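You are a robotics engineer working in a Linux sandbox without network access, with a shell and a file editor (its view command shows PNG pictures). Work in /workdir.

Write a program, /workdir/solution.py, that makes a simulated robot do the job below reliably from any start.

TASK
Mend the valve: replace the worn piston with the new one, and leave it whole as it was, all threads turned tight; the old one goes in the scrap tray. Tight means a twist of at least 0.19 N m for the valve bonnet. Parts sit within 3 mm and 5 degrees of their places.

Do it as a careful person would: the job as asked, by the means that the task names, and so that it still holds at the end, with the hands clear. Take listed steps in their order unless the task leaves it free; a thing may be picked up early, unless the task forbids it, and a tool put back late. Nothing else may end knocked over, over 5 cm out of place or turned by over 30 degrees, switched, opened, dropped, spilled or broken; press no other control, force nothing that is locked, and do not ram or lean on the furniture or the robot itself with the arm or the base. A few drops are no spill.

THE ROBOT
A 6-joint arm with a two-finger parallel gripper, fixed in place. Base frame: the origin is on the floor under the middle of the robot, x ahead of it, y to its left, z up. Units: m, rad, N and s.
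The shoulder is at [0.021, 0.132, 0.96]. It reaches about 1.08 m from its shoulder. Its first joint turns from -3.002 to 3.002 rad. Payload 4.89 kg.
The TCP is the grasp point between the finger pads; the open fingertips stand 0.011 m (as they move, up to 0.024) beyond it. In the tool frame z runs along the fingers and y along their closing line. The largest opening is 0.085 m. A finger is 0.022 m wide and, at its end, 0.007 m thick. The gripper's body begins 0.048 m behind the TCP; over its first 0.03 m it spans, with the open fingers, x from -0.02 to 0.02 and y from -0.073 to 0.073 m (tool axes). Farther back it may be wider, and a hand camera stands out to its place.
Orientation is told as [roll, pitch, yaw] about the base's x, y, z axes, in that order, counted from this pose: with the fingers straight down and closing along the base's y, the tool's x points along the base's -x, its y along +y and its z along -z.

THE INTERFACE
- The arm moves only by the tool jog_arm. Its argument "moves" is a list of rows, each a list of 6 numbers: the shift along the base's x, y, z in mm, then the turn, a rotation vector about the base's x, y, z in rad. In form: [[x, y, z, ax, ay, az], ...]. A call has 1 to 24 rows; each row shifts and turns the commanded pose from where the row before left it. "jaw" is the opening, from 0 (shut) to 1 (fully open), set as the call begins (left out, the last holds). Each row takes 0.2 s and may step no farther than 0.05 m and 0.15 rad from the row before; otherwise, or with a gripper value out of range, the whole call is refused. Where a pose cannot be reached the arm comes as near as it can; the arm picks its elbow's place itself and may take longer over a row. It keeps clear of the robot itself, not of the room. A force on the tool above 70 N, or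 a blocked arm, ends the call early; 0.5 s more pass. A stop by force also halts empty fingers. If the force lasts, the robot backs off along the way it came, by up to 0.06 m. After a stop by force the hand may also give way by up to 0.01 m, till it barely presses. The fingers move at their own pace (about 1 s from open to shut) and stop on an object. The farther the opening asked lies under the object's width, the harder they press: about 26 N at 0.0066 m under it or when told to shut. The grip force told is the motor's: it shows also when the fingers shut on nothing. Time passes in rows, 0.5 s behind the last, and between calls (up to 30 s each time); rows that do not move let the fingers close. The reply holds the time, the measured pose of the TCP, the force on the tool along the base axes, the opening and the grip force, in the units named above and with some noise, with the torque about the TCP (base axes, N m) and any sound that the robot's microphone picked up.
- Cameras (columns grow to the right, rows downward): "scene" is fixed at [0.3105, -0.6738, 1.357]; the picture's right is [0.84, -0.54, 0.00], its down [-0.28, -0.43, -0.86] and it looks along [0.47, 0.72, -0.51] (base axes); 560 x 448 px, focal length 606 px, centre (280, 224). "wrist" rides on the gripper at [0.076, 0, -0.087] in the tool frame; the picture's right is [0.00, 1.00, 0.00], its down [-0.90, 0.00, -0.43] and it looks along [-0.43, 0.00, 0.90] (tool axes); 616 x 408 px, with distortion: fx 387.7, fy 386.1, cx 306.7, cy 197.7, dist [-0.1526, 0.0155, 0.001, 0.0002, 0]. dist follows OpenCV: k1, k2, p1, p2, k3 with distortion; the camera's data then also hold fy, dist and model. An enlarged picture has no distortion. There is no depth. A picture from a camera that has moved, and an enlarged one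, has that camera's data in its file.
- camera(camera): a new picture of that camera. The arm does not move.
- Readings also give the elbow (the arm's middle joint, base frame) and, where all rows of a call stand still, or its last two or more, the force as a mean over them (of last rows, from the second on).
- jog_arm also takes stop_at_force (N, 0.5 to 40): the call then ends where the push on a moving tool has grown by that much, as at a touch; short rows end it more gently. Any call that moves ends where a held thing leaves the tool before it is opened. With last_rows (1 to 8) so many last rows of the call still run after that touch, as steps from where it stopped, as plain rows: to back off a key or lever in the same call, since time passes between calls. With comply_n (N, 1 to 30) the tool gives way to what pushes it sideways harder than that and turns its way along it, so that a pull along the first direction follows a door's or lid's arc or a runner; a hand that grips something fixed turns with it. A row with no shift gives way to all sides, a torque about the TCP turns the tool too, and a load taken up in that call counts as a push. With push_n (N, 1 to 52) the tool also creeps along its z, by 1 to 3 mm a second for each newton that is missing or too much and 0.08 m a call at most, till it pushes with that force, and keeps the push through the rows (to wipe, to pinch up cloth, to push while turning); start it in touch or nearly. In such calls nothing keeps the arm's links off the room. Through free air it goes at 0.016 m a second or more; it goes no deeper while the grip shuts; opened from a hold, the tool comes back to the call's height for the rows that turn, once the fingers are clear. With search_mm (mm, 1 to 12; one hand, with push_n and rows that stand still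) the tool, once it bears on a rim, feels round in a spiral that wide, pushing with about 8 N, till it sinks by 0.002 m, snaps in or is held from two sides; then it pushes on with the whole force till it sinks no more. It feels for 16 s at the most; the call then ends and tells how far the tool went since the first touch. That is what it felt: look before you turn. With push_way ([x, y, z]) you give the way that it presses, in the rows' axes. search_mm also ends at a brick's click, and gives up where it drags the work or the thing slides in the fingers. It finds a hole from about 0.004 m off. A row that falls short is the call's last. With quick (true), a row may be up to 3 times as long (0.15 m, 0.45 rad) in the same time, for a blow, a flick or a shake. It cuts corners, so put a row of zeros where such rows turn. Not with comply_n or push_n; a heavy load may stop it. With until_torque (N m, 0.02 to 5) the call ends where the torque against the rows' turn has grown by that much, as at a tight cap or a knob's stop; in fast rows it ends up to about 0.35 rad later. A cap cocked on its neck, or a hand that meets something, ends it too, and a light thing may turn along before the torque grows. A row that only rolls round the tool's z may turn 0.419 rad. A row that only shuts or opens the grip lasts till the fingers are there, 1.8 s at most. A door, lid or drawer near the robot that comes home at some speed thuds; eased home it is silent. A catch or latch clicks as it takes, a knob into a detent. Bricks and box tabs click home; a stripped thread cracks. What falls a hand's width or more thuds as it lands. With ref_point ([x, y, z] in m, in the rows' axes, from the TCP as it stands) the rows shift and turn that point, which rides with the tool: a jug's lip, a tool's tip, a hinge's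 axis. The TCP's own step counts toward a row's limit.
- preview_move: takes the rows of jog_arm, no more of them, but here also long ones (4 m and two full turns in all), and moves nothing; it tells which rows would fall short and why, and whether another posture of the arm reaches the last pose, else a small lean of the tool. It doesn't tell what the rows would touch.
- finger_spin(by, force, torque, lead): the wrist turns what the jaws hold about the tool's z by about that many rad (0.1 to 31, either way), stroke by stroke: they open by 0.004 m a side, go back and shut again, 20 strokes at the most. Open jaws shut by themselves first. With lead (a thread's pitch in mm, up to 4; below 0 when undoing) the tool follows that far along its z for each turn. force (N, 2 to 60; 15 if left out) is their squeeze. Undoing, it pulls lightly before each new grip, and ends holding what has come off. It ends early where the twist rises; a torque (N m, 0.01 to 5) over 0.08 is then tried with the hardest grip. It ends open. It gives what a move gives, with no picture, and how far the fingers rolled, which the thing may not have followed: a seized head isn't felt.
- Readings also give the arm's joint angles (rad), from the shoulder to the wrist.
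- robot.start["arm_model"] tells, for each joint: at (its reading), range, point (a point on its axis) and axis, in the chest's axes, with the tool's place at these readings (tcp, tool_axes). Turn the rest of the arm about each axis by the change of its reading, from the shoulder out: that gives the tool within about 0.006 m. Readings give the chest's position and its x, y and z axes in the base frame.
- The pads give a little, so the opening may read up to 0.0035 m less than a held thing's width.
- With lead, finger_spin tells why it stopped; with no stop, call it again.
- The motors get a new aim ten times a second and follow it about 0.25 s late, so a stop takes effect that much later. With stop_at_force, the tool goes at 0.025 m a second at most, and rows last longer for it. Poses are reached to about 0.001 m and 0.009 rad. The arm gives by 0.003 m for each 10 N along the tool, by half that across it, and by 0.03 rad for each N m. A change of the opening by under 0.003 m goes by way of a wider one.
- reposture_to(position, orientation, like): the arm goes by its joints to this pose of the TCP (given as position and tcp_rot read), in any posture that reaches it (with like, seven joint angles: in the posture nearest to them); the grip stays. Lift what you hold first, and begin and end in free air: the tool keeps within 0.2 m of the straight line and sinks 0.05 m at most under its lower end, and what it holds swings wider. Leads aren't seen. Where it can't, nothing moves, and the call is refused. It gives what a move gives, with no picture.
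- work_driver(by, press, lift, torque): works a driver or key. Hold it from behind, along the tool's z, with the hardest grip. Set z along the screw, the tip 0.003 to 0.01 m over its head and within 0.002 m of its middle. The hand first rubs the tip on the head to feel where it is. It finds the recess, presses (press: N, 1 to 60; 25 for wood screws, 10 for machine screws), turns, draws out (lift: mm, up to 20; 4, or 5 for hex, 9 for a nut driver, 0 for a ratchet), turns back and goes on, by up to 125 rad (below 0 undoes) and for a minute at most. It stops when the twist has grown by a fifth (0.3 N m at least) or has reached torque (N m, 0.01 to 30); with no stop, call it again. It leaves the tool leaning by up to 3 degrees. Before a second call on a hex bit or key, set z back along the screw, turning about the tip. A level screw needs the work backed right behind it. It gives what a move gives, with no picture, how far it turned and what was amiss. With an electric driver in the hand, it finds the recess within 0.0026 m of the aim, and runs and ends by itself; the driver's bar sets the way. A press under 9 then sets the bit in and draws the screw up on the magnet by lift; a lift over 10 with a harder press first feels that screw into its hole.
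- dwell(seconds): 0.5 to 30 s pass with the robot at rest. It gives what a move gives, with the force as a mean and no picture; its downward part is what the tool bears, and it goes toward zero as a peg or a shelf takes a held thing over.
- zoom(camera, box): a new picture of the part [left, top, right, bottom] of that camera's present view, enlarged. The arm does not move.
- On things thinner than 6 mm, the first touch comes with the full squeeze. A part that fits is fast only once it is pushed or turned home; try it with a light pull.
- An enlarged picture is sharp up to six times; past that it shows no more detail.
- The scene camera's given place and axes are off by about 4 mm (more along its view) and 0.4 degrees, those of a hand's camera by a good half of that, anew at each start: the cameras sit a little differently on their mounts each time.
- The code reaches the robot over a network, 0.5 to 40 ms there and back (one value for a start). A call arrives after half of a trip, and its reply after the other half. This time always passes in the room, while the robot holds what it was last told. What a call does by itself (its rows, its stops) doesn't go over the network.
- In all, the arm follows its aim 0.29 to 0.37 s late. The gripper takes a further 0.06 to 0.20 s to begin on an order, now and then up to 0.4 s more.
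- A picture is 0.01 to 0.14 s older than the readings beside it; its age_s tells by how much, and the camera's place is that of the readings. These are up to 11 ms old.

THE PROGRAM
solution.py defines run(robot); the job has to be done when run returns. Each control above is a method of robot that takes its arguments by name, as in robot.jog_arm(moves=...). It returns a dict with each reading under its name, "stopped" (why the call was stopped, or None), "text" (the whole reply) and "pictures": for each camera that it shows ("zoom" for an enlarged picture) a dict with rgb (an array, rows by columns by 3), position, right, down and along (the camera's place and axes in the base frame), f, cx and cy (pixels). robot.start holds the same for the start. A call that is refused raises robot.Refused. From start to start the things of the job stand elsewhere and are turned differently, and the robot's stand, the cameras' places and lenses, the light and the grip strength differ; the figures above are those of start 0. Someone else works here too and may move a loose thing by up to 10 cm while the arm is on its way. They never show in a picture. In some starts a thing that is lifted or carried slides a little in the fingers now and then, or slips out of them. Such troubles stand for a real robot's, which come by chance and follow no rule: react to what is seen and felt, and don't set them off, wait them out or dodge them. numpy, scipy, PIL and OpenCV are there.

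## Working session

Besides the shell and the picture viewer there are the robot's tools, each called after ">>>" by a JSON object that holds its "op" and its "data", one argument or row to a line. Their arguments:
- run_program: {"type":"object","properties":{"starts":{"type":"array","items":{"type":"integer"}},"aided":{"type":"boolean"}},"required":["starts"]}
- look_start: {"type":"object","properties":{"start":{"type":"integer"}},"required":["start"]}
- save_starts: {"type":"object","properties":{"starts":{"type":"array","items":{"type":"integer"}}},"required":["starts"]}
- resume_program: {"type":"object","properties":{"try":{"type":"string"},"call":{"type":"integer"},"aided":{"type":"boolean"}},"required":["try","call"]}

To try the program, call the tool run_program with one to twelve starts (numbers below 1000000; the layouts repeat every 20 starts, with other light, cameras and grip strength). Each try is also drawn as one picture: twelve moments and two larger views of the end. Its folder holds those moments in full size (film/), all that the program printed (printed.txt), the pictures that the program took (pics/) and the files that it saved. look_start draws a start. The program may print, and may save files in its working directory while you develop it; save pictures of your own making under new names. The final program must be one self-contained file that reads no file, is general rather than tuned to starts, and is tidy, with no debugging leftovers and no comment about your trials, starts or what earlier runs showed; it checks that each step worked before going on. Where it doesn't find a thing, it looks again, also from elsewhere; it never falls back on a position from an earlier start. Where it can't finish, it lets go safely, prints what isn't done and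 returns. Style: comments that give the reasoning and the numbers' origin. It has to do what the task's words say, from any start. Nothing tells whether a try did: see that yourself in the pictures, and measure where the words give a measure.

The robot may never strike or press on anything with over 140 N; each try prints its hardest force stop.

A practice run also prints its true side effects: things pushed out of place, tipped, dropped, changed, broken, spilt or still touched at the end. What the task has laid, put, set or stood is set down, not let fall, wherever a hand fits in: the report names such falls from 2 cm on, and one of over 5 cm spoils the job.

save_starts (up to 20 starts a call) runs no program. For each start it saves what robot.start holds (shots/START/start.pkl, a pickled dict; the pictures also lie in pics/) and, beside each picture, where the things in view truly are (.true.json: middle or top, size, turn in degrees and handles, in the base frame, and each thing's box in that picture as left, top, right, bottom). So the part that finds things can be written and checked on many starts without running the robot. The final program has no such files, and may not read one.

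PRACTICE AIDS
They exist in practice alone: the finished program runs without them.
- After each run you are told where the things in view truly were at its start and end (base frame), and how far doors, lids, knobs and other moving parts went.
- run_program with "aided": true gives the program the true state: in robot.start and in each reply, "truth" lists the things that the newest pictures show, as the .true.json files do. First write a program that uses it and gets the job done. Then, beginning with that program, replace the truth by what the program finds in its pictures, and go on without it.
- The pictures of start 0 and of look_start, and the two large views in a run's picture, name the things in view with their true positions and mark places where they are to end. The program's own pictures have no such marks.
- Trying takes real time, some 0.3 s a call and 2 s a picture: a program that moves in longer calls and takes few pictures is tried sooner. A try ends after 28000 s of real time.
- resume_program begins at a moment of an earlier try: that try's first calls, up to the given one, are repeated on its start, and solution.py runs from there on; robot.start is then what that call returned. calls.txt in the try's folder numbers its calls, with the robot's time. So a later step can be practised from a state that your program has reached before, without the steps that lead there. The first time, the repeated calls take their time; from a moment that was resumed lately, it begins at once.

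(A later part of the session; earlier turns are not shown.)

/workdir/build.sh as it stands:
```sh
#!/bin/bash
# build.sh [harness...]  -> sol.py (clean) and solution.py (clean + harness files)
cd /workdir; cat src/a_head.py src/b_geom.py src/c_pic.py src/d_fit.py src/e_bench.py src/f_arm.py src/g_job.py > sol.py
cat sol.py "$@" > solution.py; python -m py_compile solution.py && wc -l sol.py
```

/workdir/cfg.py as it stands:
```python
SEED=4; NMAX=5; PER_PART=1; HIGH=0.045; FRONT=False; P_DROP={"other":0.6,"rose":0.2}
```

```bash
cd /workdir && cat src/c_pic.py src/d_fit.py
```

```text
# ------------------------------------------------------------------------------------- pictures

# Tints as (log R/G, log B/G) minus those of the table top, read off the materials.  Taking the
# table's own tint away removes the colour cast of light and camera; the ratios remove shadows.
TINTS = {
    "table": (0.0, 0.0), "steel": (-0.05, 0.14), "plate": (-0.12, 0.22), "brass": (0.16, -0.55),
    "brown": (0.125, -0.245), "copper": (0.47, -0.37), "red": (0.95, 0.0), "blue": (-0.62, 0.58),
}
# Shade, reflections and blurred edges push a material toward these tints.
KINDRED = {"blue": ("plate", "steel"), "steel": ("plate",), "brass": ("brown",),
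           "brown": ("brass", "copper")}
STRIPES = 0.02  # change of brightness per pixel that stands out from the grain, which has 0.005
DARK = 0.25     # below this share of the table's brightness the tint is mostly grain


class Picture:
    """A camera picture that knows its geometry and the material seen at each pixel."""

    def __init__(self, raw, mount=np.zeros(6), tint=None, hand=None):
        """`mount` corrects the camera's place; `hand` holds points of the hand that hide things."""
        self.raw, self.mount = raw, mount
        self.told_origin = np.asarray(raw["position"], float)
        self.told_axes = np.array([raw["right"], raw["down"], raw["along"]], float)
        rgb = np.asarray(raw["rgb"], np.float32)
        self.grey = rgb.mean(axis=2)
        self.seen = np.ones(self.grey.shape, np.float32)
        if hand is not None:
            self.seen -= self.cover(hand, 0.004)

        smooth = cv2.GaussianBlur(rgb, (0, 0), 1.0) + 4.0      # the 4 keeps black finite
        tints = np.log(smooth[..., [0, 2]] / smooth[..., [1]])
        if tint is None:
            # Most of what lies at table height within easy reach is the bare table top.
            x, y = np.mgrid[0.6:0.9:0.005, -0.3:0.3:0.005]
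            patch = np.dstack([x, y, np.full_like(x, NOMINAL_TABLE)])
            found = self.sample(tints, patch)[self.sample(self.seen, patch) > 0.99]
            tint = found[np.argmax(KDTree(found).query_ball_point(found, 0.02, return_length=True))]
        # The tint drifts by a few hundredths over the room, so it is taken anew in each picture.
        table = (np.linalg.norm(tints - tint, axis=2) < 0.05) & (self.seen > 0)
        if table.sum() < 500:
            table = self.seen > 0
        else:
            tint = np.median(tints[table], axis=0)
        self.tint = tint
        self.brightness = smooth.max(axis=2) / np.median(smooth.max(axis=2)[table])
        away = (tints - tint)[:, :, None, :] - np.array(list(TINTS.values()), np.float32)
        self.labels = np.argmin((away ** 2).sum(axis=3), axis=2)
        self.labels[(self.brightness < DARK) | (self.seen == 0)] = -1

    def frame(self, mount=None):
        """The camera's true origin and its axes (as rows)."""
        mount = self.mount if mount is None else mount
        axes = Rotation.from_rotvec(mount[3:]).as_matrix() @ self.told_axes
        return self.told_origin + mount[:3] @ self.told_axes, axes

    def project(self, points, mount=None):
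        """Pixel positions of points, with OpenCV's model of the lens."""
        origin, axes = self.frame(mount)
        local = (points - origin) @ axes.T
        depth = np.maximum(local[..., 2], 1e-3)
        x, y = local[..., 0] / depth, local[..., 1] / depth
        if self.raw.get("dist") is not None:
            k1, k2, p1, p2, k3 = self.raw["dist"]
            r2 = x * x + y * y
            gain = 1 + r2 * (k1 + r2 * (k2 + r2 * k3))
            x, y = (x * gain + 2 * p1 * x * y + p2 * (r2 + 2 * x * x),
                    y * gain + 2 * p2 * x * y + p1 * (r2 + 2 * y * y))
        focal = [self.raw["f"], self.raw.get("fy", self.raw["f"])]
        pixels = np.stack([x, y], axis=-1) * focal + [self.raw["cx"], self.raw["cy"]]
        return np.clip(pixels, -5000, 5000).astype(np.float64)

    def sample(self, image, points, outside=0.0):
        """Values of a per-pixel image at a 2-D array of points."""
        return read(image, self.project(points), outside)

    def cover(self, points, radius):
        """The pixels covered by balls of that radius round the points."""
        origin, axes = self.frame()
        depth = (points - origin) @ axes[2]
        points, depth = points[depth > 0.02], depth[depth > 0.02]
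        mask = np.zeros(self.grey.shape, np.uint8)
        for (u, v), size in zip(self.project(points), self.raw["f"] * radius / depth):
            cv2.circle(mask, (round(u), round(v)), math.ceil(size), 1, -1)
        return mask

    def under(self, height):
        """For each pixel, the point at that height which it looks at."""
        raw, (origin, axes) = self.raw, self.frame()
        lens = np.array([[raw["f"], 0, raw["cx"]], [0, raw.get("fy", raw["f"]), raw["cy"]], [0, 0, 1]])
        pixels = np.dstack(np.indices(self.grey.shape)[::-1]).astype(np.float32)
        flat = cv2.undistortPoints(pixels.reshape(-1, 1, 2), lens, np.array(raw["dist"], float))
        rays = flat.reshape(pixels.shape) @ axes[:2] + axes[2]
        return origin + rays * ((height - origin[2]) / np.minimum(rays[..., 2:], -0.01))

    def slope(self):
        """The gradient of the brightness, as a share of the brightness."""
        shade = cv2.GaussianBlur(np.log(self.grey + 4), (0, 0), 0.7)
        return np.dstack(np.gradient(shade)[::-1])

    def striped(self):
        """Where the brightness goes up and down within a few pixels; across an edge it goes one way."""
        either_way = cv2.GaussianBlur(np.linalg.norm(self.slope, axis=2), (0, 0), 2)
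        return either_way - np.linalg.norm(cv2.GaussianBlur(self.slope, (0, 0), 2), axis=2) > STRIPES

    def lines(self):
        """The direction along edges, as cosine and sine of twice its angle; 0 where there is none."""
        across, down = self.slope[..., 0], self.slope[..., 1]
        moments = cv2.GaussianBlur(np.dstack([down ** 2 - across ** 2, -2 * across * down,
                                              down ** 2 + across ** 2]), (0, 0), 1.5)
        return moments[..., :2] / (moments[..., 2:] + STRIPES ** 2) * self.seen[..., None]

    def shows(self, *materials):
        """1 where the pixel shows one of these materials, else 0."""
        return np.isin(self.labels, [list(TINTS).index(m) for m in materials]).astype(np.float32)


def read(image, pixels, outside=0.0):
    """Interpolates an image at a 2-D array of pixel positions."""
    return cv2.remap(image, pixels.astype(np.float32), None, cv2.INTER_LINEAR,
                     borderMode=cv2.BORDER_CONSTANT, borderValue=outside)


# ------------------------------------------------------------------------------ finding the valve

CELL = 0.005
GRID = np.moveaxis(np.mgrid[0.3:1.3:CELL, -0.8:0.8:CELL], 0, -1)    # all that the arm can reach


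def plan(height):
    """The map's cells as points at that height."""
    return np.dstack([GRID, np.full(GRID.shape[:2], height)])


def cells(points):
    """Index of the map's cell under each point."""
    index = np.rint((np.asarray(points)[..., :2] - GRID[0, 0]) / CELL).astype(int)
    return tuple(np.moveaxis(np.clip(index, 0, np.array(GRID.shape[:2]) - 1), -1, 0))


def local(points, frame):
    """Points in the axes of a thing whose (x, y, ..., yaw) is `frame`."""
    turn = Rotation.from_rotvec(frame[-1] * UP).as_matrix()[:2, :2]
    return (points[..., :2] - frame[:2]) @ turn


def beyond(points, size):
    """How far points lie outside a rectangle about the origin; negative inside."""
    return (np.abs(points) - np.asarray(size)[:2] / 2).max(axis=-1)


def spot(maps, pattern, turn_range):
    """The (x, y, yaw) at which a pattern matches best, and how well (0 to 1).

    For points in the pattern's own axes, `pattern` gives one mask for each map: where it is to be 1.
    """
    offsets = np.moveaxis(np.mgrid[-50:51, -50:51], 0, -1) * CELL
    matches = []
    for yaw in np.radians(np.arange(-turn_range, turn_range, 3)):
        masks = pattern(local(offsets, [0, 0, yaw]))
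        score = np.prod([cv2.filter2D(image, -1, mask / mask.sum(), borderType=cv2.BORDER_CONSTANT)
                         for image, mask in zip(maps, masks)], axis=0)
        matches.append((np.r_[GRID.reshape(-1, 2)[score.argmax()], yaw], score.max()))
    return max(matches, key=lambda match: match[1])


def spot_box(picture, material, size, height):
    """Finds a rectangle of that material and size with bare table round it."""
    def pattern(points):
        outside = beyond(points, size)
        return (outside < 0) & (outside > -0.025), (outside > 0) & (outside < 0.025)

    maps = [picture.sample(picture.shows(shown), plan(height)) for shown in (material, "table")]
    return spot(maps, pattern, 90)


def spot_plate(picture):
    """The valve's rough (x, y, table height, yaw), or None."""
    (x, y, yaw), score = spot_box(picture, "plate", PLATE, NOMINAL_TABLE)
    # The valve hides up to half of the plate's rim and of the table round it.
    return np.array([x, y, NOMINAL_TABLE, yaw]) if score > 0.25 else None


def plate_outline(valve, eye):
    """Points on the plate's outline as seen from `eye`, and the outward direction at each.

    `valve` is (x, y, table height, yaw).  A side that faces the eye shows its lower edge.
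    """
    turn = Rotation.from_rotvec(valve[3] * UP).as_matrix()
    points, outward = [], []
    for axis, sign in itertools.product((0, 1), (1, -1)):
        normal, along = sign * turn[:, axis], turn[:, 1 - axis]
        middle = valve[:3] + normal * PLATE[axis] / 2
        if (eye - middle) @ normal < 0:
            middle = middle + PLATE[2] * UP
        count = round(PLATE[1 - axis] / 0.004)
        offsets = np.linspace(-0.47, 0.47, count) * PLATE[1 - axis]
        points.append(middle + np.outer(offsets, along))
        outward.append(np.tile(normal, (count, 1)))
    return np.vstack(points), np.vstack(outward)


def plate_edges(picture, valve, mount, reach):
    """Looks for the step from dark plate to bare table within `reach` pixels of the outline.

    Returns which outline points have one, the step's pixel, and the direction across it.
    """
    points, outward = plate_outline(valve, picture.told_origin)
    start = picture.project(points, mount)
    along = picture.project(points + 0.001 * np.cross(UP, outward), mount) - start
    across = along[:, ::-1] * [1, -1] / np.maximum(np.linalg.norm(along, axis=1), 1e-9)[:, None]
    across *= np.sign(((picture.project(points + 0.001 * outward, mount) - start) * across)
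                      .sum(axis=1, keepdims=True))
    steps = np.arange(-reach, reach + 0.1, 0.25)

    def profile(image, shift):
        return read(image, start[:, None] + (steps + shift)[:, None] * across[:, None])

    rise = profile(picture.grey, 0.75) - profile(picture.grey, -0.75)
    fits = profile(picture.shows("plate"), -4) * profile(picture.shows("table"), 3) > 0.5
    peak = np.argmax(rise * fits, axis=1)[:, None]
    height = np.take_along_axis(rise * fits, peak, axis=1)
    weight = np.maximum(rise - height / 2, 0) * (np.abs(steps - steps[peak]) <= 2)
    offset = (weight * steps).sum(axis=1) / np.maximum(weight.sum(axis=1), 1e-9)
    good = height[:, 0] > 3         # grey levels; the grain is about 1
    return good, (start + offset[:, None] * across)[good], across[good]


def calibrate(pictures, valve, mount):
    """Fits the valve's place and the camera's mount so that the plate's edges match in all views.

    Returns both, and how many edge points lie within a pixel of the fit.
    """
    # The mount is known to about 3 mm and 0.3 degrees; the valve's place is left almost free.
    spread = np.array([0.1, 0.1, 0.02, 1.0] + [0.003] * 3 + [0.005] * 3)
    prior = np.r_[valve, np.zeros(6)]
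    state = np.r_[valve, mount]
    for reach in (20, 8, 4, 3):
        edges = [plate_edges(picture, state[:4], state[4:], reach) for picture in pictures]

        def misses(trial):
            rows = []
            for picture, (good, pixels, across) in zip(pictures, edges):
                points = plate_outline(trial[:4], picture.told_origin)[0][good]
                rows.append(((picture.project(points, trial[4:]) - pixels) * across).sum(axis=1))
            return np.concatenate(rows + [(trial - prior) / spread])

        fit = optimize.least_squares(misses, state, x_scale=spread, loss="soft_l1", f_scale=0.5)
        state = fit.x
    return state[:4], state[4:], int((np.abs(fit.fun[:-10]) < 1).sum())


# ---------------------------------------------------------------------------- finding the parts

class Sighting:
    """What one picture tells about one part."""

    def __init__(self, part, picture, others, open_view):
        """`others` lists (points, materials) of known things.  Their pixels tell nothing, and
        neither do those outside `open_view`."""
        self.part, self.picture = part, picture
        self.eye = picture.frame()[0]
        hit = picture.shows(part.material)
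        if part.coil:
            hit = np.maximum(hit, picture.striped() * picture.shows("table", "plate"))
        vague = KINDRED[part.material] + ("brass", "brown", "copper") * part.mirror
        telling = np.maximum((picture.labels >= 0) - picture.shows(*vague), hit)
        for points, materials in others:
            clash = np.maximum(picture.shows(*materials), hit * (part.material in materials))
            telling *= 1 - picture.cover(points, 0.004) * clash
        telling *= open_view
        self.hit = cv2.GaussianBlur(hit * telling, (0, 0), 1.5)
        self.miss = cv2.GaussianBlur(telling, (0, 0), 1.5) - self.hit
        # The knob's socket has 0.5 to 0.75 of the brightness of the face round it.
        self.shade = (picture.grey < 0.8 * cv2.GaussianBlur(picture.grey, (0, 0), 12)) * picture.seen
        self.lines = picture.lines() * open_view[..., None]

    def weigh(self, centres, axis, step):
        """For the part at each of these centres: the area (m^2) that looks right, the area that
        looks wrong, and the whole area that should show its material."""
        part, turn = self.part, turn_to(axis)
        points, normals, areas = surface(part.profile, step)
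        offsets = (points - part.height / 2 * UP) @ turn.T
        rays = self.eye - centres.mean(axis=0) - offsets
        rays /= np.linalg.norm(rays, axis=1, keepdims=True)
        facing = ((rays @ turn) * normals).sum(axis=1)
        front = facing > 0
        points, normals, offsets, rays, facing = (
            values[front] for values in (points, normals, offsets, rays, facing))
        weights = areas[front] * facing * ~hidden(part, points + 0.0015 * normals, rays @ turn)

        in_socket = (np.hypot(points[:, 0], points[:, 1]) < part.socket) & (normals[:, 2] < -0.9)
        # The socket is small, but it alone tells the knob's foot from its top: it counts sixfold.
        socket_weights = 6 * weights * in_socket
        weights = weights * ~in_socket
        sure = weights
        if part.mirror:     # what reflects downward may show the table, and counts only if right
            reflected = 2 * facing * (normals @ turn[2]) - rays[:, 2]
            sure = weights * np.clip(0.5 + 2 * reflected, 0, 1)

        pixels = self.picture.project(centres[:, None] + offsets)
        right, wrong = read(self.hit, pixels) @ weights, read(self.miss, pixels) @ sure
        if part.socket:
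            shade = read(self.shade, pixels[:, in_socket]) if in_socket.any() else pixels[:, :0, 0]
            right = right + shade @ socket_weights[in_socket]
            wrong = wrong + (1 - shade) @ socket_weights[in_socket]
        return right, wrong, sure.sum() + socket_weights.sum()

    def rim_length(self, centres, axis, step):
        """For the part at each of these centres: the length of its rims that lies along edges."""
        part, turn, middle = self.part, turn_to(axis), centres.mean(axis=0)
        points = rims(part, step)
        offsets = (points - part.height / 2 * UP) @ turn.T
        ray = (self.eye - middle) / np.linalg.norm(self.eye - middle)
        shown = ~hidden(part, points, np.tile(ray @ turn, (len(points), 1)))
        offsets, onward = offsets[shown], np.cross(UP, points[shown]) @ turn.T
        way = (self.picture.project(middle + offsets + 0.01 * onward)
               - self.picture.project(middle + offsets))
        twice = 2 * np.arctan2(way[:, 1], way[:, 0])
        lines = read(self.lines, self.picture.project(centres[:, None] + offsets))
        return step * (lines[..., 0] @ np.cos(twice) + lines[..., 1] @ np.sin(twice))

    def vote(self, points):
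        """Whether the picture speaks for (up to 1) or against the part's middle at these points."""
        size = 0.4 * self.part.radius * self.picture.raw["f"] / np.linalg.norm(self.eye - points[0, 0])
        return self.picture.sample(cv2.GaussianBlur(self.hit - self.miss, (0, 0), size), points)

    def confirms(self, place):
        right, wrong, whole = self.weigh(place.centre[None], place.axis, 0.002)
        return right[0] > max(1.5 * wrong[0], 0.4 * whole)

    def around(self, centre):
        """The area (m^2) that shows the part's material in and closely round the part."""
        radius = 1.35 * math.hypot(self.part.radius, self.part.height / 2)
        disc = surface(((0, 0), (1000 * radius, 0)), 0.002)
        ray = (self.eye - centre) / np.linalg.norm(self.eye - centre)
        points = centre + disc[0] @ turn_to(ray).T
        return self.picture.sample(self.hit, points[None])[0] @ disc[2]

    def blobs(self, height):
        """Middles of part-sized patches of the part's material, the clearest first."""
        image = self.picture.sample(self.hit, plan(height))
        size = self.part.radius / CELL
        response = (cv2.GaussianBlur(image, (0, 0), 0.6 * size)
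                    - cv2.GaussianBlur(image, (0, 0), 1.4 * size))
        # A whole part answers with about 0.5, a knob on its side with 0.25.
        peaks = (response == ndimage.maximum_filter(response, 9)) & (response > 0.12)
        return GRID[peaks][np.argsort(-response[peaks])]


@functools.cache
def section(profile):
    """The part's cut, by radius and height in mm."""
    image = np.zeros((100, 100), np.uint8)
    return cv2.fillPoly(image, [np.rint(profile).astype(np.int32)], 1).T.astype(bool)


def hidden(part, points, rays):
    """Whether the part itself lies between these points and the eye (in the part's own axes)."""
    probes = 1000 * (points[:, None] + np.arange(0.003, 0.045, 0.004)[:, None] * rays[:, None])
    radius = np.clip(np.rint(np.hypot(probes[..., 0], probes[..., 1])), 0, 99).astype(int)
    height = np.clip(np.rint(probes[..., 2]), -1, 99).astype(int)
    return section(part.profile)[radius, height].any(axis=1)


def rest_height(part, axis):
    """Height of the part's centre over a level surface that it touches."""
    return -part_points(part, Place(np.zeros(3), axis), 0.002)[:, 2].min()


def fit_part(sightings, near, table, any_way):
    """The place of the part that best explains the sightings, and how well (1 is perfect).

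    Unless `any_way`, the part is taken to stand upright at the height `table`.
    """
    part = sightings[0].part

    def score(centres, axis, step):
        # In mm^2; a rim counts as a band 3 mm wide.
        total = 0.0
        for sighting in sightings:
            right, wrong, _ = sighting.weigh(centres, axis, step)
            total += right - wrong + 0.003 * sighting.rim_length(centres, axis, step)
        return total * 1e6

    def unpack(values, start):
        if not any_way:
            return Place(start.centre + np.r_[values, 0], UP)
        axis = turn_to(start.axis) @ [30 * values[3], 30 * values[4], 1]
        return Place(start.centre + values[:3], axis / np.linalg.norm(axis))

    def refine(start):
        def cost(values):
            place = unpack(values, start)
            sunk = max(0.0, table + rest_height(part, place.axis) - place.centre[2] - 0.001)
            return 1e5 * sunk - score(place.centre[None], place.axis, 0.002)[0]

        size = 5 if any_way else 2
        simplex = np.vstack([np.zeros(size), 0.004 * np.eye(size)])
        result = optimize.minimize(cost, simplex[0], method="Nelder-Mead", options={
            "initial_simplex": simplex, "xatol": 2e-4, "fatol": 1.0, "maxfev": 250})
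        return result.fun, unpack(result.x, start)

    middle = np.r_[near, table]
    if any_way:     # it may rest on the valve, so the views first vote on where in space it is
        space = np.moveaxis(np.mgrid[-0.04:0.041:0.004, -0.04:0.041:0.004, 0.01:0.13:0.004], 0, -1)
        space = (middle + space).reshape(-1, space.shape[2], 3)
        middle = space.reshape(-1, 3)[np.argmax(sum(each.vote(space) for each in sightings))]
    shifts = np.mgrid[-4:5, -4:5, -2 * any_way:2 * any_way + 1:2].reshape(3, -1).T * 0.004
    points, _, areas = surface(part.profile, 0.004)
    lopsided = part.height / 2 - np.average(points[:, 2], weights=areas)    # centre over its bulk
    starts = []
    for tilt in np.radians(np.arange(0, any_way * part.tilt + 1, 30)):
        trials = []
        for heading in np.radians(np.arange(0, 360 if math.sin(tilt) > 0.1 else 1, 24)):
            axis = axis_from(tilt, heading)
            centres = middle + shifts + any_way * lopsided * axis
            centres[:, 2] = np.maximum(centres[:, 2], table + rest_height(part, axis))
            scores = score(centres, axis, 0.004)
            trials.append((scores.max(), Place(centres[scores.argmax()], axis)))
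        starts += sorted(trials, key=lambda trial: -trial[0])[:2]
    starts.sort(key=lambda trial: -trial[0])
    results = sorted((refine(start) for _, start in starts[:5]), key=lambda result: result[0])
    if any_way and part.socket:     # the knob's outline is the same either way up
        results.append(refine(Place(results[0][1].centre, -results[0][1].axis)))
    place = min(results, key=lambda result: result[0])[1]

    # Intersection over union of where the material should be and where it is.
    both = either = 0.0
    for sighting in sightings:
        right, wrong, whole = sighting.weigh(place.centre[None], place.axis, 0.002)
        both += right[0]
        either += max(right[0] + wrong[0], 0.7 * whole)
        either += max(0.0, sighting.around(place.centre) - right[0])
    return place, both / either
```

```bash
cd /workdir && cat src/e_bench.py harness.py inject.py nat.py lg.sh ld.sh drops.sh; ls runs | tail -30
```

```text
# ------------------------------------------------------------------------------ map of the table

class Bench:
    """What is known of the table and of the things on it."""

    def __init__(self, valve):
        self.valve = valve                              # x, y, table height, yaw
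        self.views = np.zeros(GRID.shape[:2])           # how many pictures show each cell
        self.bare = np.zeros(GRID.shape[:2])            # in how many of them it is table top
        self.tray = None                                # x, y, yaw
        self.places = {}                                # Part -> Place; a held part has none
        self.top = np.ones(GRID.shape[:2], bool)        # the table's extent
        self.leaflet = np.zeros(GRID.shape[:2])         # its height over the table

    @property
    def table(self):
        return self.valve[2]

    def home(self, part):
        return standing(part, self.valve[:3] + part.seat * UP)

    def note(self, picture):
        """Enters where this picture shows the table top."""
        self.views += picture.sample(picture.seen, plan(self.table))
        self.bare += picture.sample(picture.shows("table"), plan(self.table))

    def outline_table(self):
        """Works out the table's extent and the leaflet's place from the pictures noted so far."""
        bare = self.bare / np.maximum(self.views, 1)
        patches = ndimage.label(ndimage.binary_opening(bare > 0.5, iterations=2))[0]
        largest = patches == np.argmax(np.bincount(patches[patches > 0]))
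        hull = cv2.convexHull(cv2.findNonZero(largest.astype(np.uint8)))
        self.top = cv2.fillConvexPoly(np.zeros(bare.shape, np.uint8), hull, 1) > 0

        def lower_edge(points):
            depth, side = points[..., 0], np.abs(points[..., 1]) - LEAFLET[1] / 2
            front, back = (depth < 0) & (depth > -0.03), (depth > 0) & (depth < 0.03)
            return back & (side < 0), front & (side < 0), back & (side > 0) & (side < 0.03)

        covered = (np.minimum(self.views, 1) - bare) * (GRID[..., 0] > self.valve[0] + 0.03)
        edge, score = spot([covered, bare, bare], lower_edge, 45)
        if score > 0.25:
            points = local(GRID, edge)
            under = beyond(points - [LEAFLET[0] / 2, 0], LEAFLET) < 0.005
            # It leans back by 27 degrees, so it rises by 2 for each 1 of depth.
            self.leaflet = under * np.clip(2 * points[..., 0], 0, LEAFLET[2])

    def body_points(self):
        return np.vstack([box_points(PIPE, self.valve[:3], self.valve[3]),
                          surface(BODY, 0.003)[0] + self.valve[:3]])

    def heights(self, spread, without=None):
        """Height of the highest thing in each cell, widened by `spread` cells."""
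        things = [self.body_points(), box_points(PLATE, self.valve[:3], self.valve[3])]
        things += [part_points(part, place) for part, place in self.places.items()
                   if part is not without]
        if self.tray is not None:
            box = box_points(TRAY, np.r_[self.tray[:2], self.table], self.tray[2])
            things.append(box[~self.in_tray(box, 0.006) | (box[:, 2] <= self.table)])
        points = np.vstack(things)
        heights = self.table + self.leaflet
        np.maximum.at(heights, cells(points), points[:, 2])
        reach = np.hypot(*np.mgrid[-spread:spread + 1, -spread:spread + 1]) <= spread + 0.3
        return cv2.dilate(heights, reach.astype(np.uint8))

    def in_tray(self, points, margin):
        """Whether points lie over the tray, at least `margin` from its outer walls."""
        return beyond(local(points, self.tray), TRAY) < -margin

    def ground(self, xy):
        """Height of what a loose part stands on there: the tray's floor, the plate or the table."""
        if beyond(local(xy, self.valve), PLATE) < 0:
            return self.table + PLATE[2]
        return self.table + TRAY_FLOOR * (self.tray is not None and self.in_tray(xy, 0.0))

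    def at_valve(self, xy):
        return np.linalg.norm(xy[:2] - self.valve[:2]) < 0.05

    def on_seat(self, part):
        place = self.places[part]
        return place.upright and math.dist(place.centre, self.home(part).centre) < 0.01

    def sighting(self, part, picture):
        # Dim brass and the fringes of brass and copper look like the worn piston's brown.
        others = [(self.body_points(), ("brass", "copper", "brown", "plate"))]
        # The plate's screws are steel, and its edges blur to the same tint.
        screws = SCREWS / 2 * [[1, 1, 0], [1, -1, 0], [-1, 1, 0], [-1, -1, 0]] + PLATE[2] * UP
        screws = self.valve[:3] + Rotation.from_rotvec(self.valve[3] * UP).apply(screws)
        edges = plate_outline(self.valve, picture.told_origin)[0]
        others.append((np.vstack([screws, edges, edges + PLATE[2] / 2 * UP]), ("steel",)))
        for other, place in self.places.items():
            if other is not part:
                others.append((part_points(other, place, 0.004), (other.material, "brown")))
        # Floor, wall and leaflet are grey like steel; the leaflet's upper row has coloured parts.
        grey = part.material == "steel"
        open_view = (self.room(with_leaflet=grey) > 0.007)[cells(picture.under(self.table))]
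        face = (self.leaflet > (0 if grey else 0.1)) & (self.leaflet < LEAFLET[2])
        open_view &= picture.cover(plan(self.table + self.leaflet)[face], 0.007) == 0
        return Sighting(part, picture, others, open_view)

    def room(self, with_leaflet=True):
        """How far each cell lies from the table's edges and, if asked, from the leaflet."""
        return ndimage.distance_transform_edt(self.top & (self.leaflet * with_leaflet == 0)) * CELL

    def route(self, start, goal, floor, rolls):
        """Points from start to goal on which a part that slips is least likely to be lost."""
        # Each 2 cm of height count like the way once more; so does each 1 cm near an edge.
        fall = (floor - floor.min()) / 0.02
        if rolls:   # it glances off the valve outward: behind it is the leaflet, in front the floor
            outward = GRID - self.valve[:2]
            fall *= 2 - np.cos(np.arctan2(outward[..., 1], outward[..., 0]))
        edge = np.maximum(0.07 - self.room(with_leaflet=False), 0) / 0.01
        toll = 1 + fall + edge + 100 * ~reach_map((0, 0, 0))
        number = np.arange(toll.size).reshape(toll.shape)
        pairs = [(number[1:], number[:-1], 1), (number[:, 1:], number[:, :-1], 1),
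                 (number[1:, 1:], number[:-1, :-1], 1.42), (number[1:, :-1], number[:-1, 1:], 1.42)]
        links = [(a.ravel(), b.ravel(), length * (toll.flat[a.ravel()] + toll.flat[b.ravel()]))
                 for a, b, length in pairs]
        first, second, cost = (np.concatenate(column) for column in zip(*links))
        graph = sparse.csr_matrix((cost, (first, second)), shape=(toll.size, toll.size))
        onward = csgraph.dijkstra(graph, directed=False, indices=number[cells(goal)],
                                  return_predecessors=True)[1]
        points, cell = [start[:2]], onward[number[cells(start)]]
        while cell >= 0:
            points.append(GRID.reshape(-1, 2)[cell])
            cell = onward[cell]
        return np.array(points[:-1] + [goal[:2]] if len(points) > 1 else [start[:2], goal[:2]])


@functools.cache
def reach_map(angles):
    """For each cell, whether the hand can be over it at these angles."""
    poses = np.c_[plan(NOMINAL_TABLE).reshape(-1, 3), np.tile(angles, (GRID.size // 2, 1))]
    with np.errstate(invalid="ignore"):     # some of these put the wrist into the robot's column
        return reachable(poses).reshape(GRID.shape[:2])


def floor_at(heights, pose, points):
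    """The lowest TCP height at which the points that ride with the hand clear everything."""
    points = attitude(pose).apply(points)
    return (heights[cells(points + pose[:3])] - points[:, 2]).max()


def floor_map(heights, pose, points):
    """`floor_at` for each cell, with the hand turned as in `pose`."""
    points = attitude(pose).apply(points)
    index = np.rint(points[:, :2] / CELL).astype(int)
    pad = np.abs(index).max()
    underside = np.full((2 * pad + 1, 2 * pad + 1), np.inf)
    np.minimum.at(underside, tuple((index + pad).T), points[:, 2])
    padded, floor = np.pad(heights, pad, mode="edge"), np.full(heights.shape, -np.inf)
    for i, j in np.argwhere(np.isfinite(underside)):
        window = padded[i:i + heights.shape[0], j:j + heights.shape[1]]
        np.maximum(floor, window - underside[i, j], out=floor)
    return floor


# ======================= practice harness (not part of the program) =======================
import time as _time, pickle as _pickle, traceback as _tb
np.set_printoptions(precision=4, suppress=True, linewidth=200)
_LOG = open("exp.txt", "w"); _DEPTH = [0]; _M = [None]; _PICS = []
_TRUE = {"knob": "push knob", "rose": "chrome rose", "bonnet": "valve bonnet", "spring": "valve spring",
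         "worn piston": "worn piston", "new piston": "new piston"}
_KNOWN = {}
def _say(*a):
    print("  " * _DEPTH[0] + " ".join(str(x) for x in a), file=_LOG); _LOG.flush()
def _short(x):
    if isinstance(x, Part): return x.name
    if isinstance(x, Grip): return f"G({np.round(x.pose,3)} w{x.width:.3f} end {x.end if x.end is None else np.round(x.end[1:],2)} c{x.cost:.1f})"
    if isinstance(x, Place): return f"P({x.centre} tilt {math.degrees(math.acos(np.clip(x.axis[2],-1,1))):.0f} head {math.degrees(math.atan2(x.axis[1],x.axis[0])):.0f})"
    if isinstance(x, np.ndarray): return str(x) if x.size < 8 else f"[{x.shape}]"
    if isinstance(x, float): return f"{x:.4f}"
    if isinstance(x, (tuple, list)): return "(" + ",".join(_short(y) for y in x[:6]) + ")"
    if isinstance(x, (Picture, Sighting)): return "pic"
    return str(x)
def _state():
    a = _M[0].arm; r = a.reading
    return f"| t{r['t']} p{a.pose} o{r['opening']} F{r['ft_force']} Tz{r['wrist_torque'][2]}"
def _wrap(cls, name, enter=True):
    f = getattr(cls, name)
    def g(self, *a, **k):
        head = name + " " + " ".join(_short(x) for x in a) + "".join(f" {q}={_short(v)}" for q, v in k.items())
        if enter: _say(">", head)
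        _DEPTH[0] += 1
        try: r = f(self, *a, **k)
        except Exception as e:
            _DEPTH[0] -= 1; _say("X", head if not enter else name, repr(e), _state()); raise
        _DEPTH[0] -= 1
        if r is not None or not enter: _say("<", head if not enter else name, "=", _short(r), _state())
        if name == "examine" and r is not None and _TRUE[a[0].name] in _KNOWN:
            t = _KNOWN[_TRUE[a[0].name]]
            _say("  TRUE", a[0].name, "err mm", np.round((r.centre - t["centre"]) * 1000, 1), "tilt", t["tilt"], "yaw", t["yaw"])
        return r
    setattr(cls, name, g)
for _n in "find_valve survey find examine pinch set_down recover fetch stand_up lay_out lay_in_tray unscrew screw_tight take_off scrap insert is_seated put_on withdraw".split(): _wrap(Mechanic, _n)
for _n in "carry free_spot find_tray".split(): _wrap(Mechanic, _n, False)
for _n in "feel search shut_on twist".split(): _wrap(Arm, _n, False)
_jog = Arm.jog
def _jog2(self, rows, **o):
    try: return _jog(self, rows, **o)
    finally:
        r = self.reading
        ex = [l for l in r["text"].split("\n") if l.split(":")[0] not in ("t", "position", "tcp_rot", "ft_force", "wrist_torque", "opening", "grasp_force", "joint angles", "elbow", "chest position", "chest axes", "mean force") and not l.startswith("joints allow") and "as much as was asked" not in l]
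        if ex: _say("!!", [e[:150] for e in ex], _state())
Arm.jog = _jog2
_fit = fit_part
def fit_part(s, near, table, any_way):
    r = _fit(s, near, table, any_way); _say("fit", s[0].part.name, len(s), "any" if any_way else "up", _short(r[0]), "q %.2f" % r[1]); return r
_cal = calibrate
def calibrate(p, v, m):
    r = _cal(p, v, m); _say("calibrate", len(p), r); return r
class _Robot:
    def __init__(s, r): s._r = r
    def __getattr__(s, k): return getattr(s._r, k)
    def camera(s, **k):
        r = s._r.camera(**k)
        for t in r.get("truth", []): _KNOWN[t["name"]] = t
        return r
_picture = Mechanic.picture
def _picture2(self):
    p = _picture(self)
    _PICS.append(dict(raw={k: (cv2.imencode(".png", np.asarray(v))[1] if k == "rgb" else v) for k, v in p.raw.items()}, pose=self.arm.pose, opening=self.arm.opening, truth=dict(_KNOWN), mount=self.mount, tint=self.tint,
                      places=None if self.bench is None else {q.name: (v.centre, v.axis) for q, v in self.bench.places.items()}))
    _say("pic", len(_PICS) - 1, self.arm.pose); return p
Mechanic.picture = _picture2
_init = Mechanic.__init__
def _init2(self, robot):
    _M[0] = self; _init(self, robot)
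Mechanic.__init__ = _init2
_run = run
def run(robot):
    t0 = _time.time()
    try: _run(_Robot(robot))
    except Exception:
        _say(_tb.format_exc()); print(_tb.format_exc()[-900:])
    finally:
        b = _M[0].bench
        _pickle.dump(dict(pics=_PICS, bench=None if b is None else {k: v for k, v in vars(b).items() if k != "places"}), open("log.pkl", "wb"))
        print("robot time", _M[0].arm.reading["t"], "real", round(_time.time() - t0), "pics", len(_PICS))
_wrap(Arm, "resists_pull", False)
_spot = spot
def spot(*a):
    r = _spot(*a); _say("spot", r); return r
_carry = Mechanic.carry
def _carry2(self, goal):
    _carry(self, goal)
    if "truth" in self.robot.start:
        r = self.robot.camera(camera="wrist"); t = [t for t in r["truth"] if t["name"] == _TRUE[self.part.name]]
        if t:
            c = attitude(self.arm.pose).apply((self.load.max(0) + self.load.min(0)) / 2) + self.arm.pose[:3]
            _say("HELD", self.part.name, np.round((t[0]["centre"] - c) * 1000, 1), "tilt", t[0]["tilt"])
Mechanic.carry = _carry2
_lg = Mechanic.leaning_grips
def _lg2(self, part, place):
    t = _time.process_time(); r = _lg(self, part, place); place.upright or _say("grips", len(r), _short(r[0]) if r else None, "cpu %.1f" % (_time.process_time() - t)); return r
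Mechanic.leaning_grips = _lg2
# ---- injected drops (practice only)
_RNG = [None]; _INJ = dict(n=0, seen={}, on=False)
_carry3 = Mechanic.carry
def _carry4(self, goal):
    if _RNG[0] is None: _RNG[0] = np.random.default_rng(int(np.asarray(self.robot.start["pictures"]["scene"]["rgb"]).sum()) + SEED)
    k = _INJ["seen"].get(self.part, 0)
    _INJ["on"] = _INJ["n"] < NMAX and k < PER_PART and _RNG[0].random() < P_DROP.get(self.part.name, P_DROP["other"])
    try: _carry3(self, goal)
    finally: _INJ["on"] = False
Mechanic.carry = _carry4
_move = Arm.move
def _move2(self, *poses, **k):
    if not (_INJ["on"] and len(poses) > 3): return _move(self, *poses, **k)
    part = _M[0].part; rows = []
    for a, b in itertools.pairwise([self.aim, *poses]): rows += rows_between(a, b, k["pace"])
    z = self.aim[2] + np.cumsum([r[2] for r in rows]) / 1000 - _M[0].bench.table - part.grip
    ok = np.flatnonzero(z > HIGH)
    if not len(ok): return _move(self, *poses, **k)
    _INJ["on"] = False; _INJ["n"] += 1; _INJ["seen"][part] = _INJ["seen"].get(part, 0) + 1
    cut = max(0, int(_RNG[0].choice(ok)) - 1)
    for i in range(0, cut, 24): self.jog(rows[i:min(i + 24, cut)])
    self.hold = None
    self.jog(rows[cut:cut + 2], jaw=min(1.0, (self.opening + 0.012) / OPEN))
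    _say("DROP", part.name, "row", cut, "of", len(rows), "V+", np.round(self.pose[:3] - _M[0].bench.valve[:3], 3))
    raise Mishap("slipped")
Arm.move = _move2
import sys,re,glob,pickle,numpy as np
np.set_printoptions(precision=3,suppress=True)
TR={"knob": "push knob", "rose": "chrome rose", "bonnet": "valve bonnet", "spring": "valve spring","worn piston": "worn piston", "new piston": "new piston"}
for pat in sys.argv[1:]:
 for d in sorted(glob.glob('runs/'+pat+'_*')):
  try: L=open(d+'/exp.txt').read().split('\n'); P=pickle.load(open(d+'/log.pkl','rb'))
  except Exception: continue
  V=P['bench']['valve']
  for i,l in enumerate(L):
    if ('> recover','> after_slip') in l:
        pre=L[max(0,i-7):i]
        if any('DROP' in p for p in pre): continue
        x=[p.strip() for p in pre if p.strip().startswith('X')]
        st=[p.strip() for p in L[:i] if p.startswith('> ')][-1]
        m=re.search(r't([\d.]+) p\[([^\]]*)\]',x[0]); p=np.array(m.group(2).split(),float)
        res=''; pic=None
        for q in L[i:]:
            if q.strip().startswith('pic '): pic=int(q.split()[1])
            if 'TRUE' in q:
                name=re.search('TRUE (.*) err',q).group(1); t=P['pics'][pic]['truth'][TR[name]]; res=f"-> {np.array(t['centre'])-V[:3]} tilt {t['tilt']}"; break
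        print(d[5:],st[2:],x[0].split()[1],np.round(p[:3]-V[:3],3),res)
#!/bin/bash
# lg.sh run  from-pattern  nlines [width]
awk -v p="$2" 'f||$0~p{f=1;print}' /workdir/runs/$1/exp.txt | grep -v "^ *> \(find\|examine\|pinch\|set_down\)\|< find\|< examine\|< pinch\|< free_spot\|< lift_off" | sed 's/  */ /g; s/np.float[0-9]*//g; s/array//g' | head -${3:-30} | cut -c1-${4:-150}
#!/bin/bash
# ld.sh run nlines [pattern-of-drop] : log after the last DROP
awk -v p="${3:-DROP}" '$0~p{n=NR} {a[NR]=$0} END{for(i=n;i<=NR;i++) print a[i]}' runs/$1/exp.txt | grep "DROP\|TRUE\|> pinch\|shut_on\|feel.*True\|!!\|X .*Trouble\|fit .* any\|HELD" | sed 's/  */ /g; s/np.float[0-9]*//g; s/| t[0-9.]*//' | cut -c1-${4:-150} | head -$2; echo
#!/bin/bash
for d in runs/$1_*; do echo "== ${d#runs/}"; grep -h "DROP\|> recover\|TRUE\|X fetch.*Trouble\|X find \|> stand_up" $d/exp.txt | awk '/DROP/{d=$0; sub(/^ */,"",d); sub(/row [0-9]* of [0-9]*/,"",d); next} /recover/{w=1; if(d=="") d="NATURAL"; next} w&&/TRUE/{t=$0; sub(/.*err mm/,"",t); sub(/yaw.*/,"",t); print d " -> " t; d=""; w=0; next} /stand_up/{print "   su"} /X fetch/{print "   FETCHFAIL"} w&&/X find/{print d " -> LOST"; d=""; w=0}' | sed 's/  */ /g' | cut -c1-120 | awk '{ if($1=="su") printf " su"; else printf "\n%s",$0} END{print ""}' | grep -v '^$'; done
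023_start3
023_start4
023_start5
023_start6
023_start7
023_start9
024_start0
024_start1
024_start10
024_start14
024_start19
024_start2
024_start3
024_start4
024_start5
024_start6
024_start7
024_start9
025_start1
025_start11
025_start12
025_start13
025_start15
025_start16
025_start17
025_start19
025_start6
025_start7
025_start8
025_start9
```

```bash
cd /workdir && sed -i "s/if ('> recover','> after_slip') in l:/if '> recover' in l or '> after_slip' in l:/" nat.py && ./build.sh harness.py cfg.py inject.py && python nat.py 016 015 014 013 012 2>&1 | cut -c1-130 | head -40
```

```text
1524 sol.py
016_start102 take_off bonnet carry [-0.132  0.157  0.058] -> [-0.129  0.157  0.024] tilt 0
016_start104 scrap carry [ 0.045 -0.223  0.119] -> [ 0.055 -0.157  0.031] tilt 0
016_start105 put_on rose carry [-0.136  0.28   0.052] -> [-0.137  0.279  0.013] tilt 0
016_start105 put_on rose carry [-0.078  0.001  0.155] -> [-0.115  0.019  0.013] tilt 0
016_start106 take_off rose carry [-0.136  0.23   0.052] -> [-0.132  0.194  0.013] tilt 0
016_start107 put_on rose carry [-0.12   0.172  0.052] -> [-0.12   0.234  0.013] tilt 0
016_start111 take_off knob carry [-0.095  0.058  0.039] -> [-0.074  0.104  0.015] tilt 12
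016_start111 take_off rose carry [-0.121  0.076  0.051] -> [-0.121  0.025  0.013] tilt 0
015_start4 take_off knob carry [-0.086  0.001  0.117] -> [-0.182 -0.06   0.011] tilt 0
015_start4 put_on new piston carry [-0.091 -0.111  0.082] -> [-0.121 -0.135  0.02 ] tilt 90
015_start7 put_on bonnet carry [-0.049  0.039  0.135] -> [-0.085  0.061  0.024] tilt 0
015_start7 put_on rose carry [-0.121  0.041  0.064] -> [-0.12   0.098  0.013] tilt 0
015_start8 put_on spring carry [-0.072  0.017  0.094] -> [-0.072  0.028  0.012] tilt 0
015_start9 scrap carry [-0.054 -0.136  0.119] -> [-0.127 -0.074  0.02 ] tilt 90
014_start1 put_on bonnet carry [-0.002 -0.005  0.14 ] -> [-0.216  0.02   0.025] tilt 0
014_start15 take_off bonnet carry [-0.133  0.16   0.052] -> [-0.11   0.11   0.024] tilt 0
014_start7 put_on new piston carry [-0.033  0.003  0.154] -> [-0.104  0.061  0.02 ] tilt 90
014_start8 put_on bonnet search [0.002 0.003 0.122] 
014_start9 put_on spring carry [-0.031  0.     0.14 ] 
```

>>> {"op": "run_program", "data": {
  "starts": [19,0,11,3]
}}

```text
start 19: the program ran to its end; ended at 1125 s after 499 calls; force stops 0; side effects: none; picture: runs/026_start19/film.png
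truly, at the start (base frame, m): new piston middle [0.72, -0.186, 0.771], turned -8.0 degrees; chrome rose middle [0.89, -0.1, 0.821], turned -90.0 degrees; push knob middle [0.89, -0.1, 0.848], turned -90.0 degrees; scrap top [0.829, -0.344, 0.744], turned -58.0 degrees
truly, at the end (base frame, m): chrome rose middle [0.89, -0.1, 0.821], turned -90.0 degrees; push knob middle [0.89, -0.1, 0.848], turned -90.0 degrees; worn piston middle [0.816, -0.319, 0.775], turned 1.0 degrees; scrap top [0.829, -0.344, 0.744], turned -58.0 degrees
the bonnet slipped
standing the bonnet up
standing the bonnet up
the worn piston slipped
standing the worn piston up
the new piston slipped
standing the new piston up
The valve is mended.
robot time 1124.6 real 1226 pics 88

start 0: the program ran to its end; ended at 1340 s after 557 calls; force stops 0; side effects: none; picture: runs/026_start0/film.png
truly, at the start (base frame, m): new piston middle [0.694, -0.01, 0.771], turned 69.0 degrees; chrome rose middle [0.79, 0.1, 0.821], turned -90.0 degrees; push knob middle [0.79, 0.1, 0.848], turned -90.0 degrees; scrap top [0.782, -0.239, 0.744], turned -145.0 degrees
truly, at the end (base frame, m): chrome rose middle [0.789, 0.1, 0.821], turned -90.0 degrees; push knob middle [0.79, 0.1, 0.848], turned -68.0 degrees; worn piston middle [0.759, -0.248, 0.775], turned 122.0 degrees; scrap top [0.782, -0.241, 0.744], turned -145.0 degrees
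the knob slipped
standing the knob up
standing the knob up
standing the knob up
the bonnet slipped
standing the bonnet up
standing the bonnet up
the spring slipped
the worn piston slipped
standing the worn piston up
The valve is mended.
robot time 1340.0 real 1386 pics 99

start 11: the program ran to its end; ended at 1488 s after 650 calls; force stops 0; side effects: none; picture: runs/026_start11/film.png
truly, at the start (base frame, m): new piston middle [0.698, -0.111, 0.771], turned 175.0 degrees; chrome rose middle [0.79, 0.05, 0.821], turned -90.0 degrees; push knob middle [0.79, 0.05, 0.848], turned -90.0 degrees; scrap top [0.87, -0.251, 0.744], turned 40.0 degrees
truly, at the end (base frame, m): chrome rose middle [0.79, 0.05, 0.821], turned -94.0 degrees; push knob middle [0.79, 0.05, 0.848], turned -131.0 degrees; worn piston middle [0.845, -0.26, 0.775], turned -90.0 degrees; scrap top [0.87, -0.251, 0.744], turned 40.0 degrees
the knob slipped
the bonnet slipped
standing the bonnet up
standing the bonnet up
the worn piston slipped
standing the worn piston up
the spring slipped
standing the spring up
The valve is mended.
robot time 1487.5 real 1544 pics 143

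start 3: the program ran to its end; ended at 1090 s after 492 calls; force stops 0; side effects: none; picture: runs/026_start3/film.png
truly, at the start (base frame, m): new piston middle [0.55, -0.158, 0.771], turned 104.0 degrees; chrome rose middle [0.74, -0.05, 0.821], turned -90.0 degrees; push knob middle [0.74, -0.05, 0.848], turned -90.0 degrees; scrap top [0.703, -0.313, 0.744], turned -55.0 degrees
truly, at the end (base frame, m): chrome rose middle [0.741, -0.05, 0.821], turned -90.0 degrees; push knob middle [0.74, -0.05, 0.848], turned -84.0 degrees; worn piston middle [0.682, -0.289, 0.775], turned -90.0 degrees; scrap top [0.703, -0.313, 0.744], turned -55.0 degrees
the knob slipped
the bonnet slipped
standing the bonnet up
standing the bonnet up
the new piston slipped
the spring slipped
The valve is mended.
robot time 1089.7 real 1161 pics 85
```

```bash
cd /workdir && ./build.sh harness.py
```

```text
1524 sol.py
```

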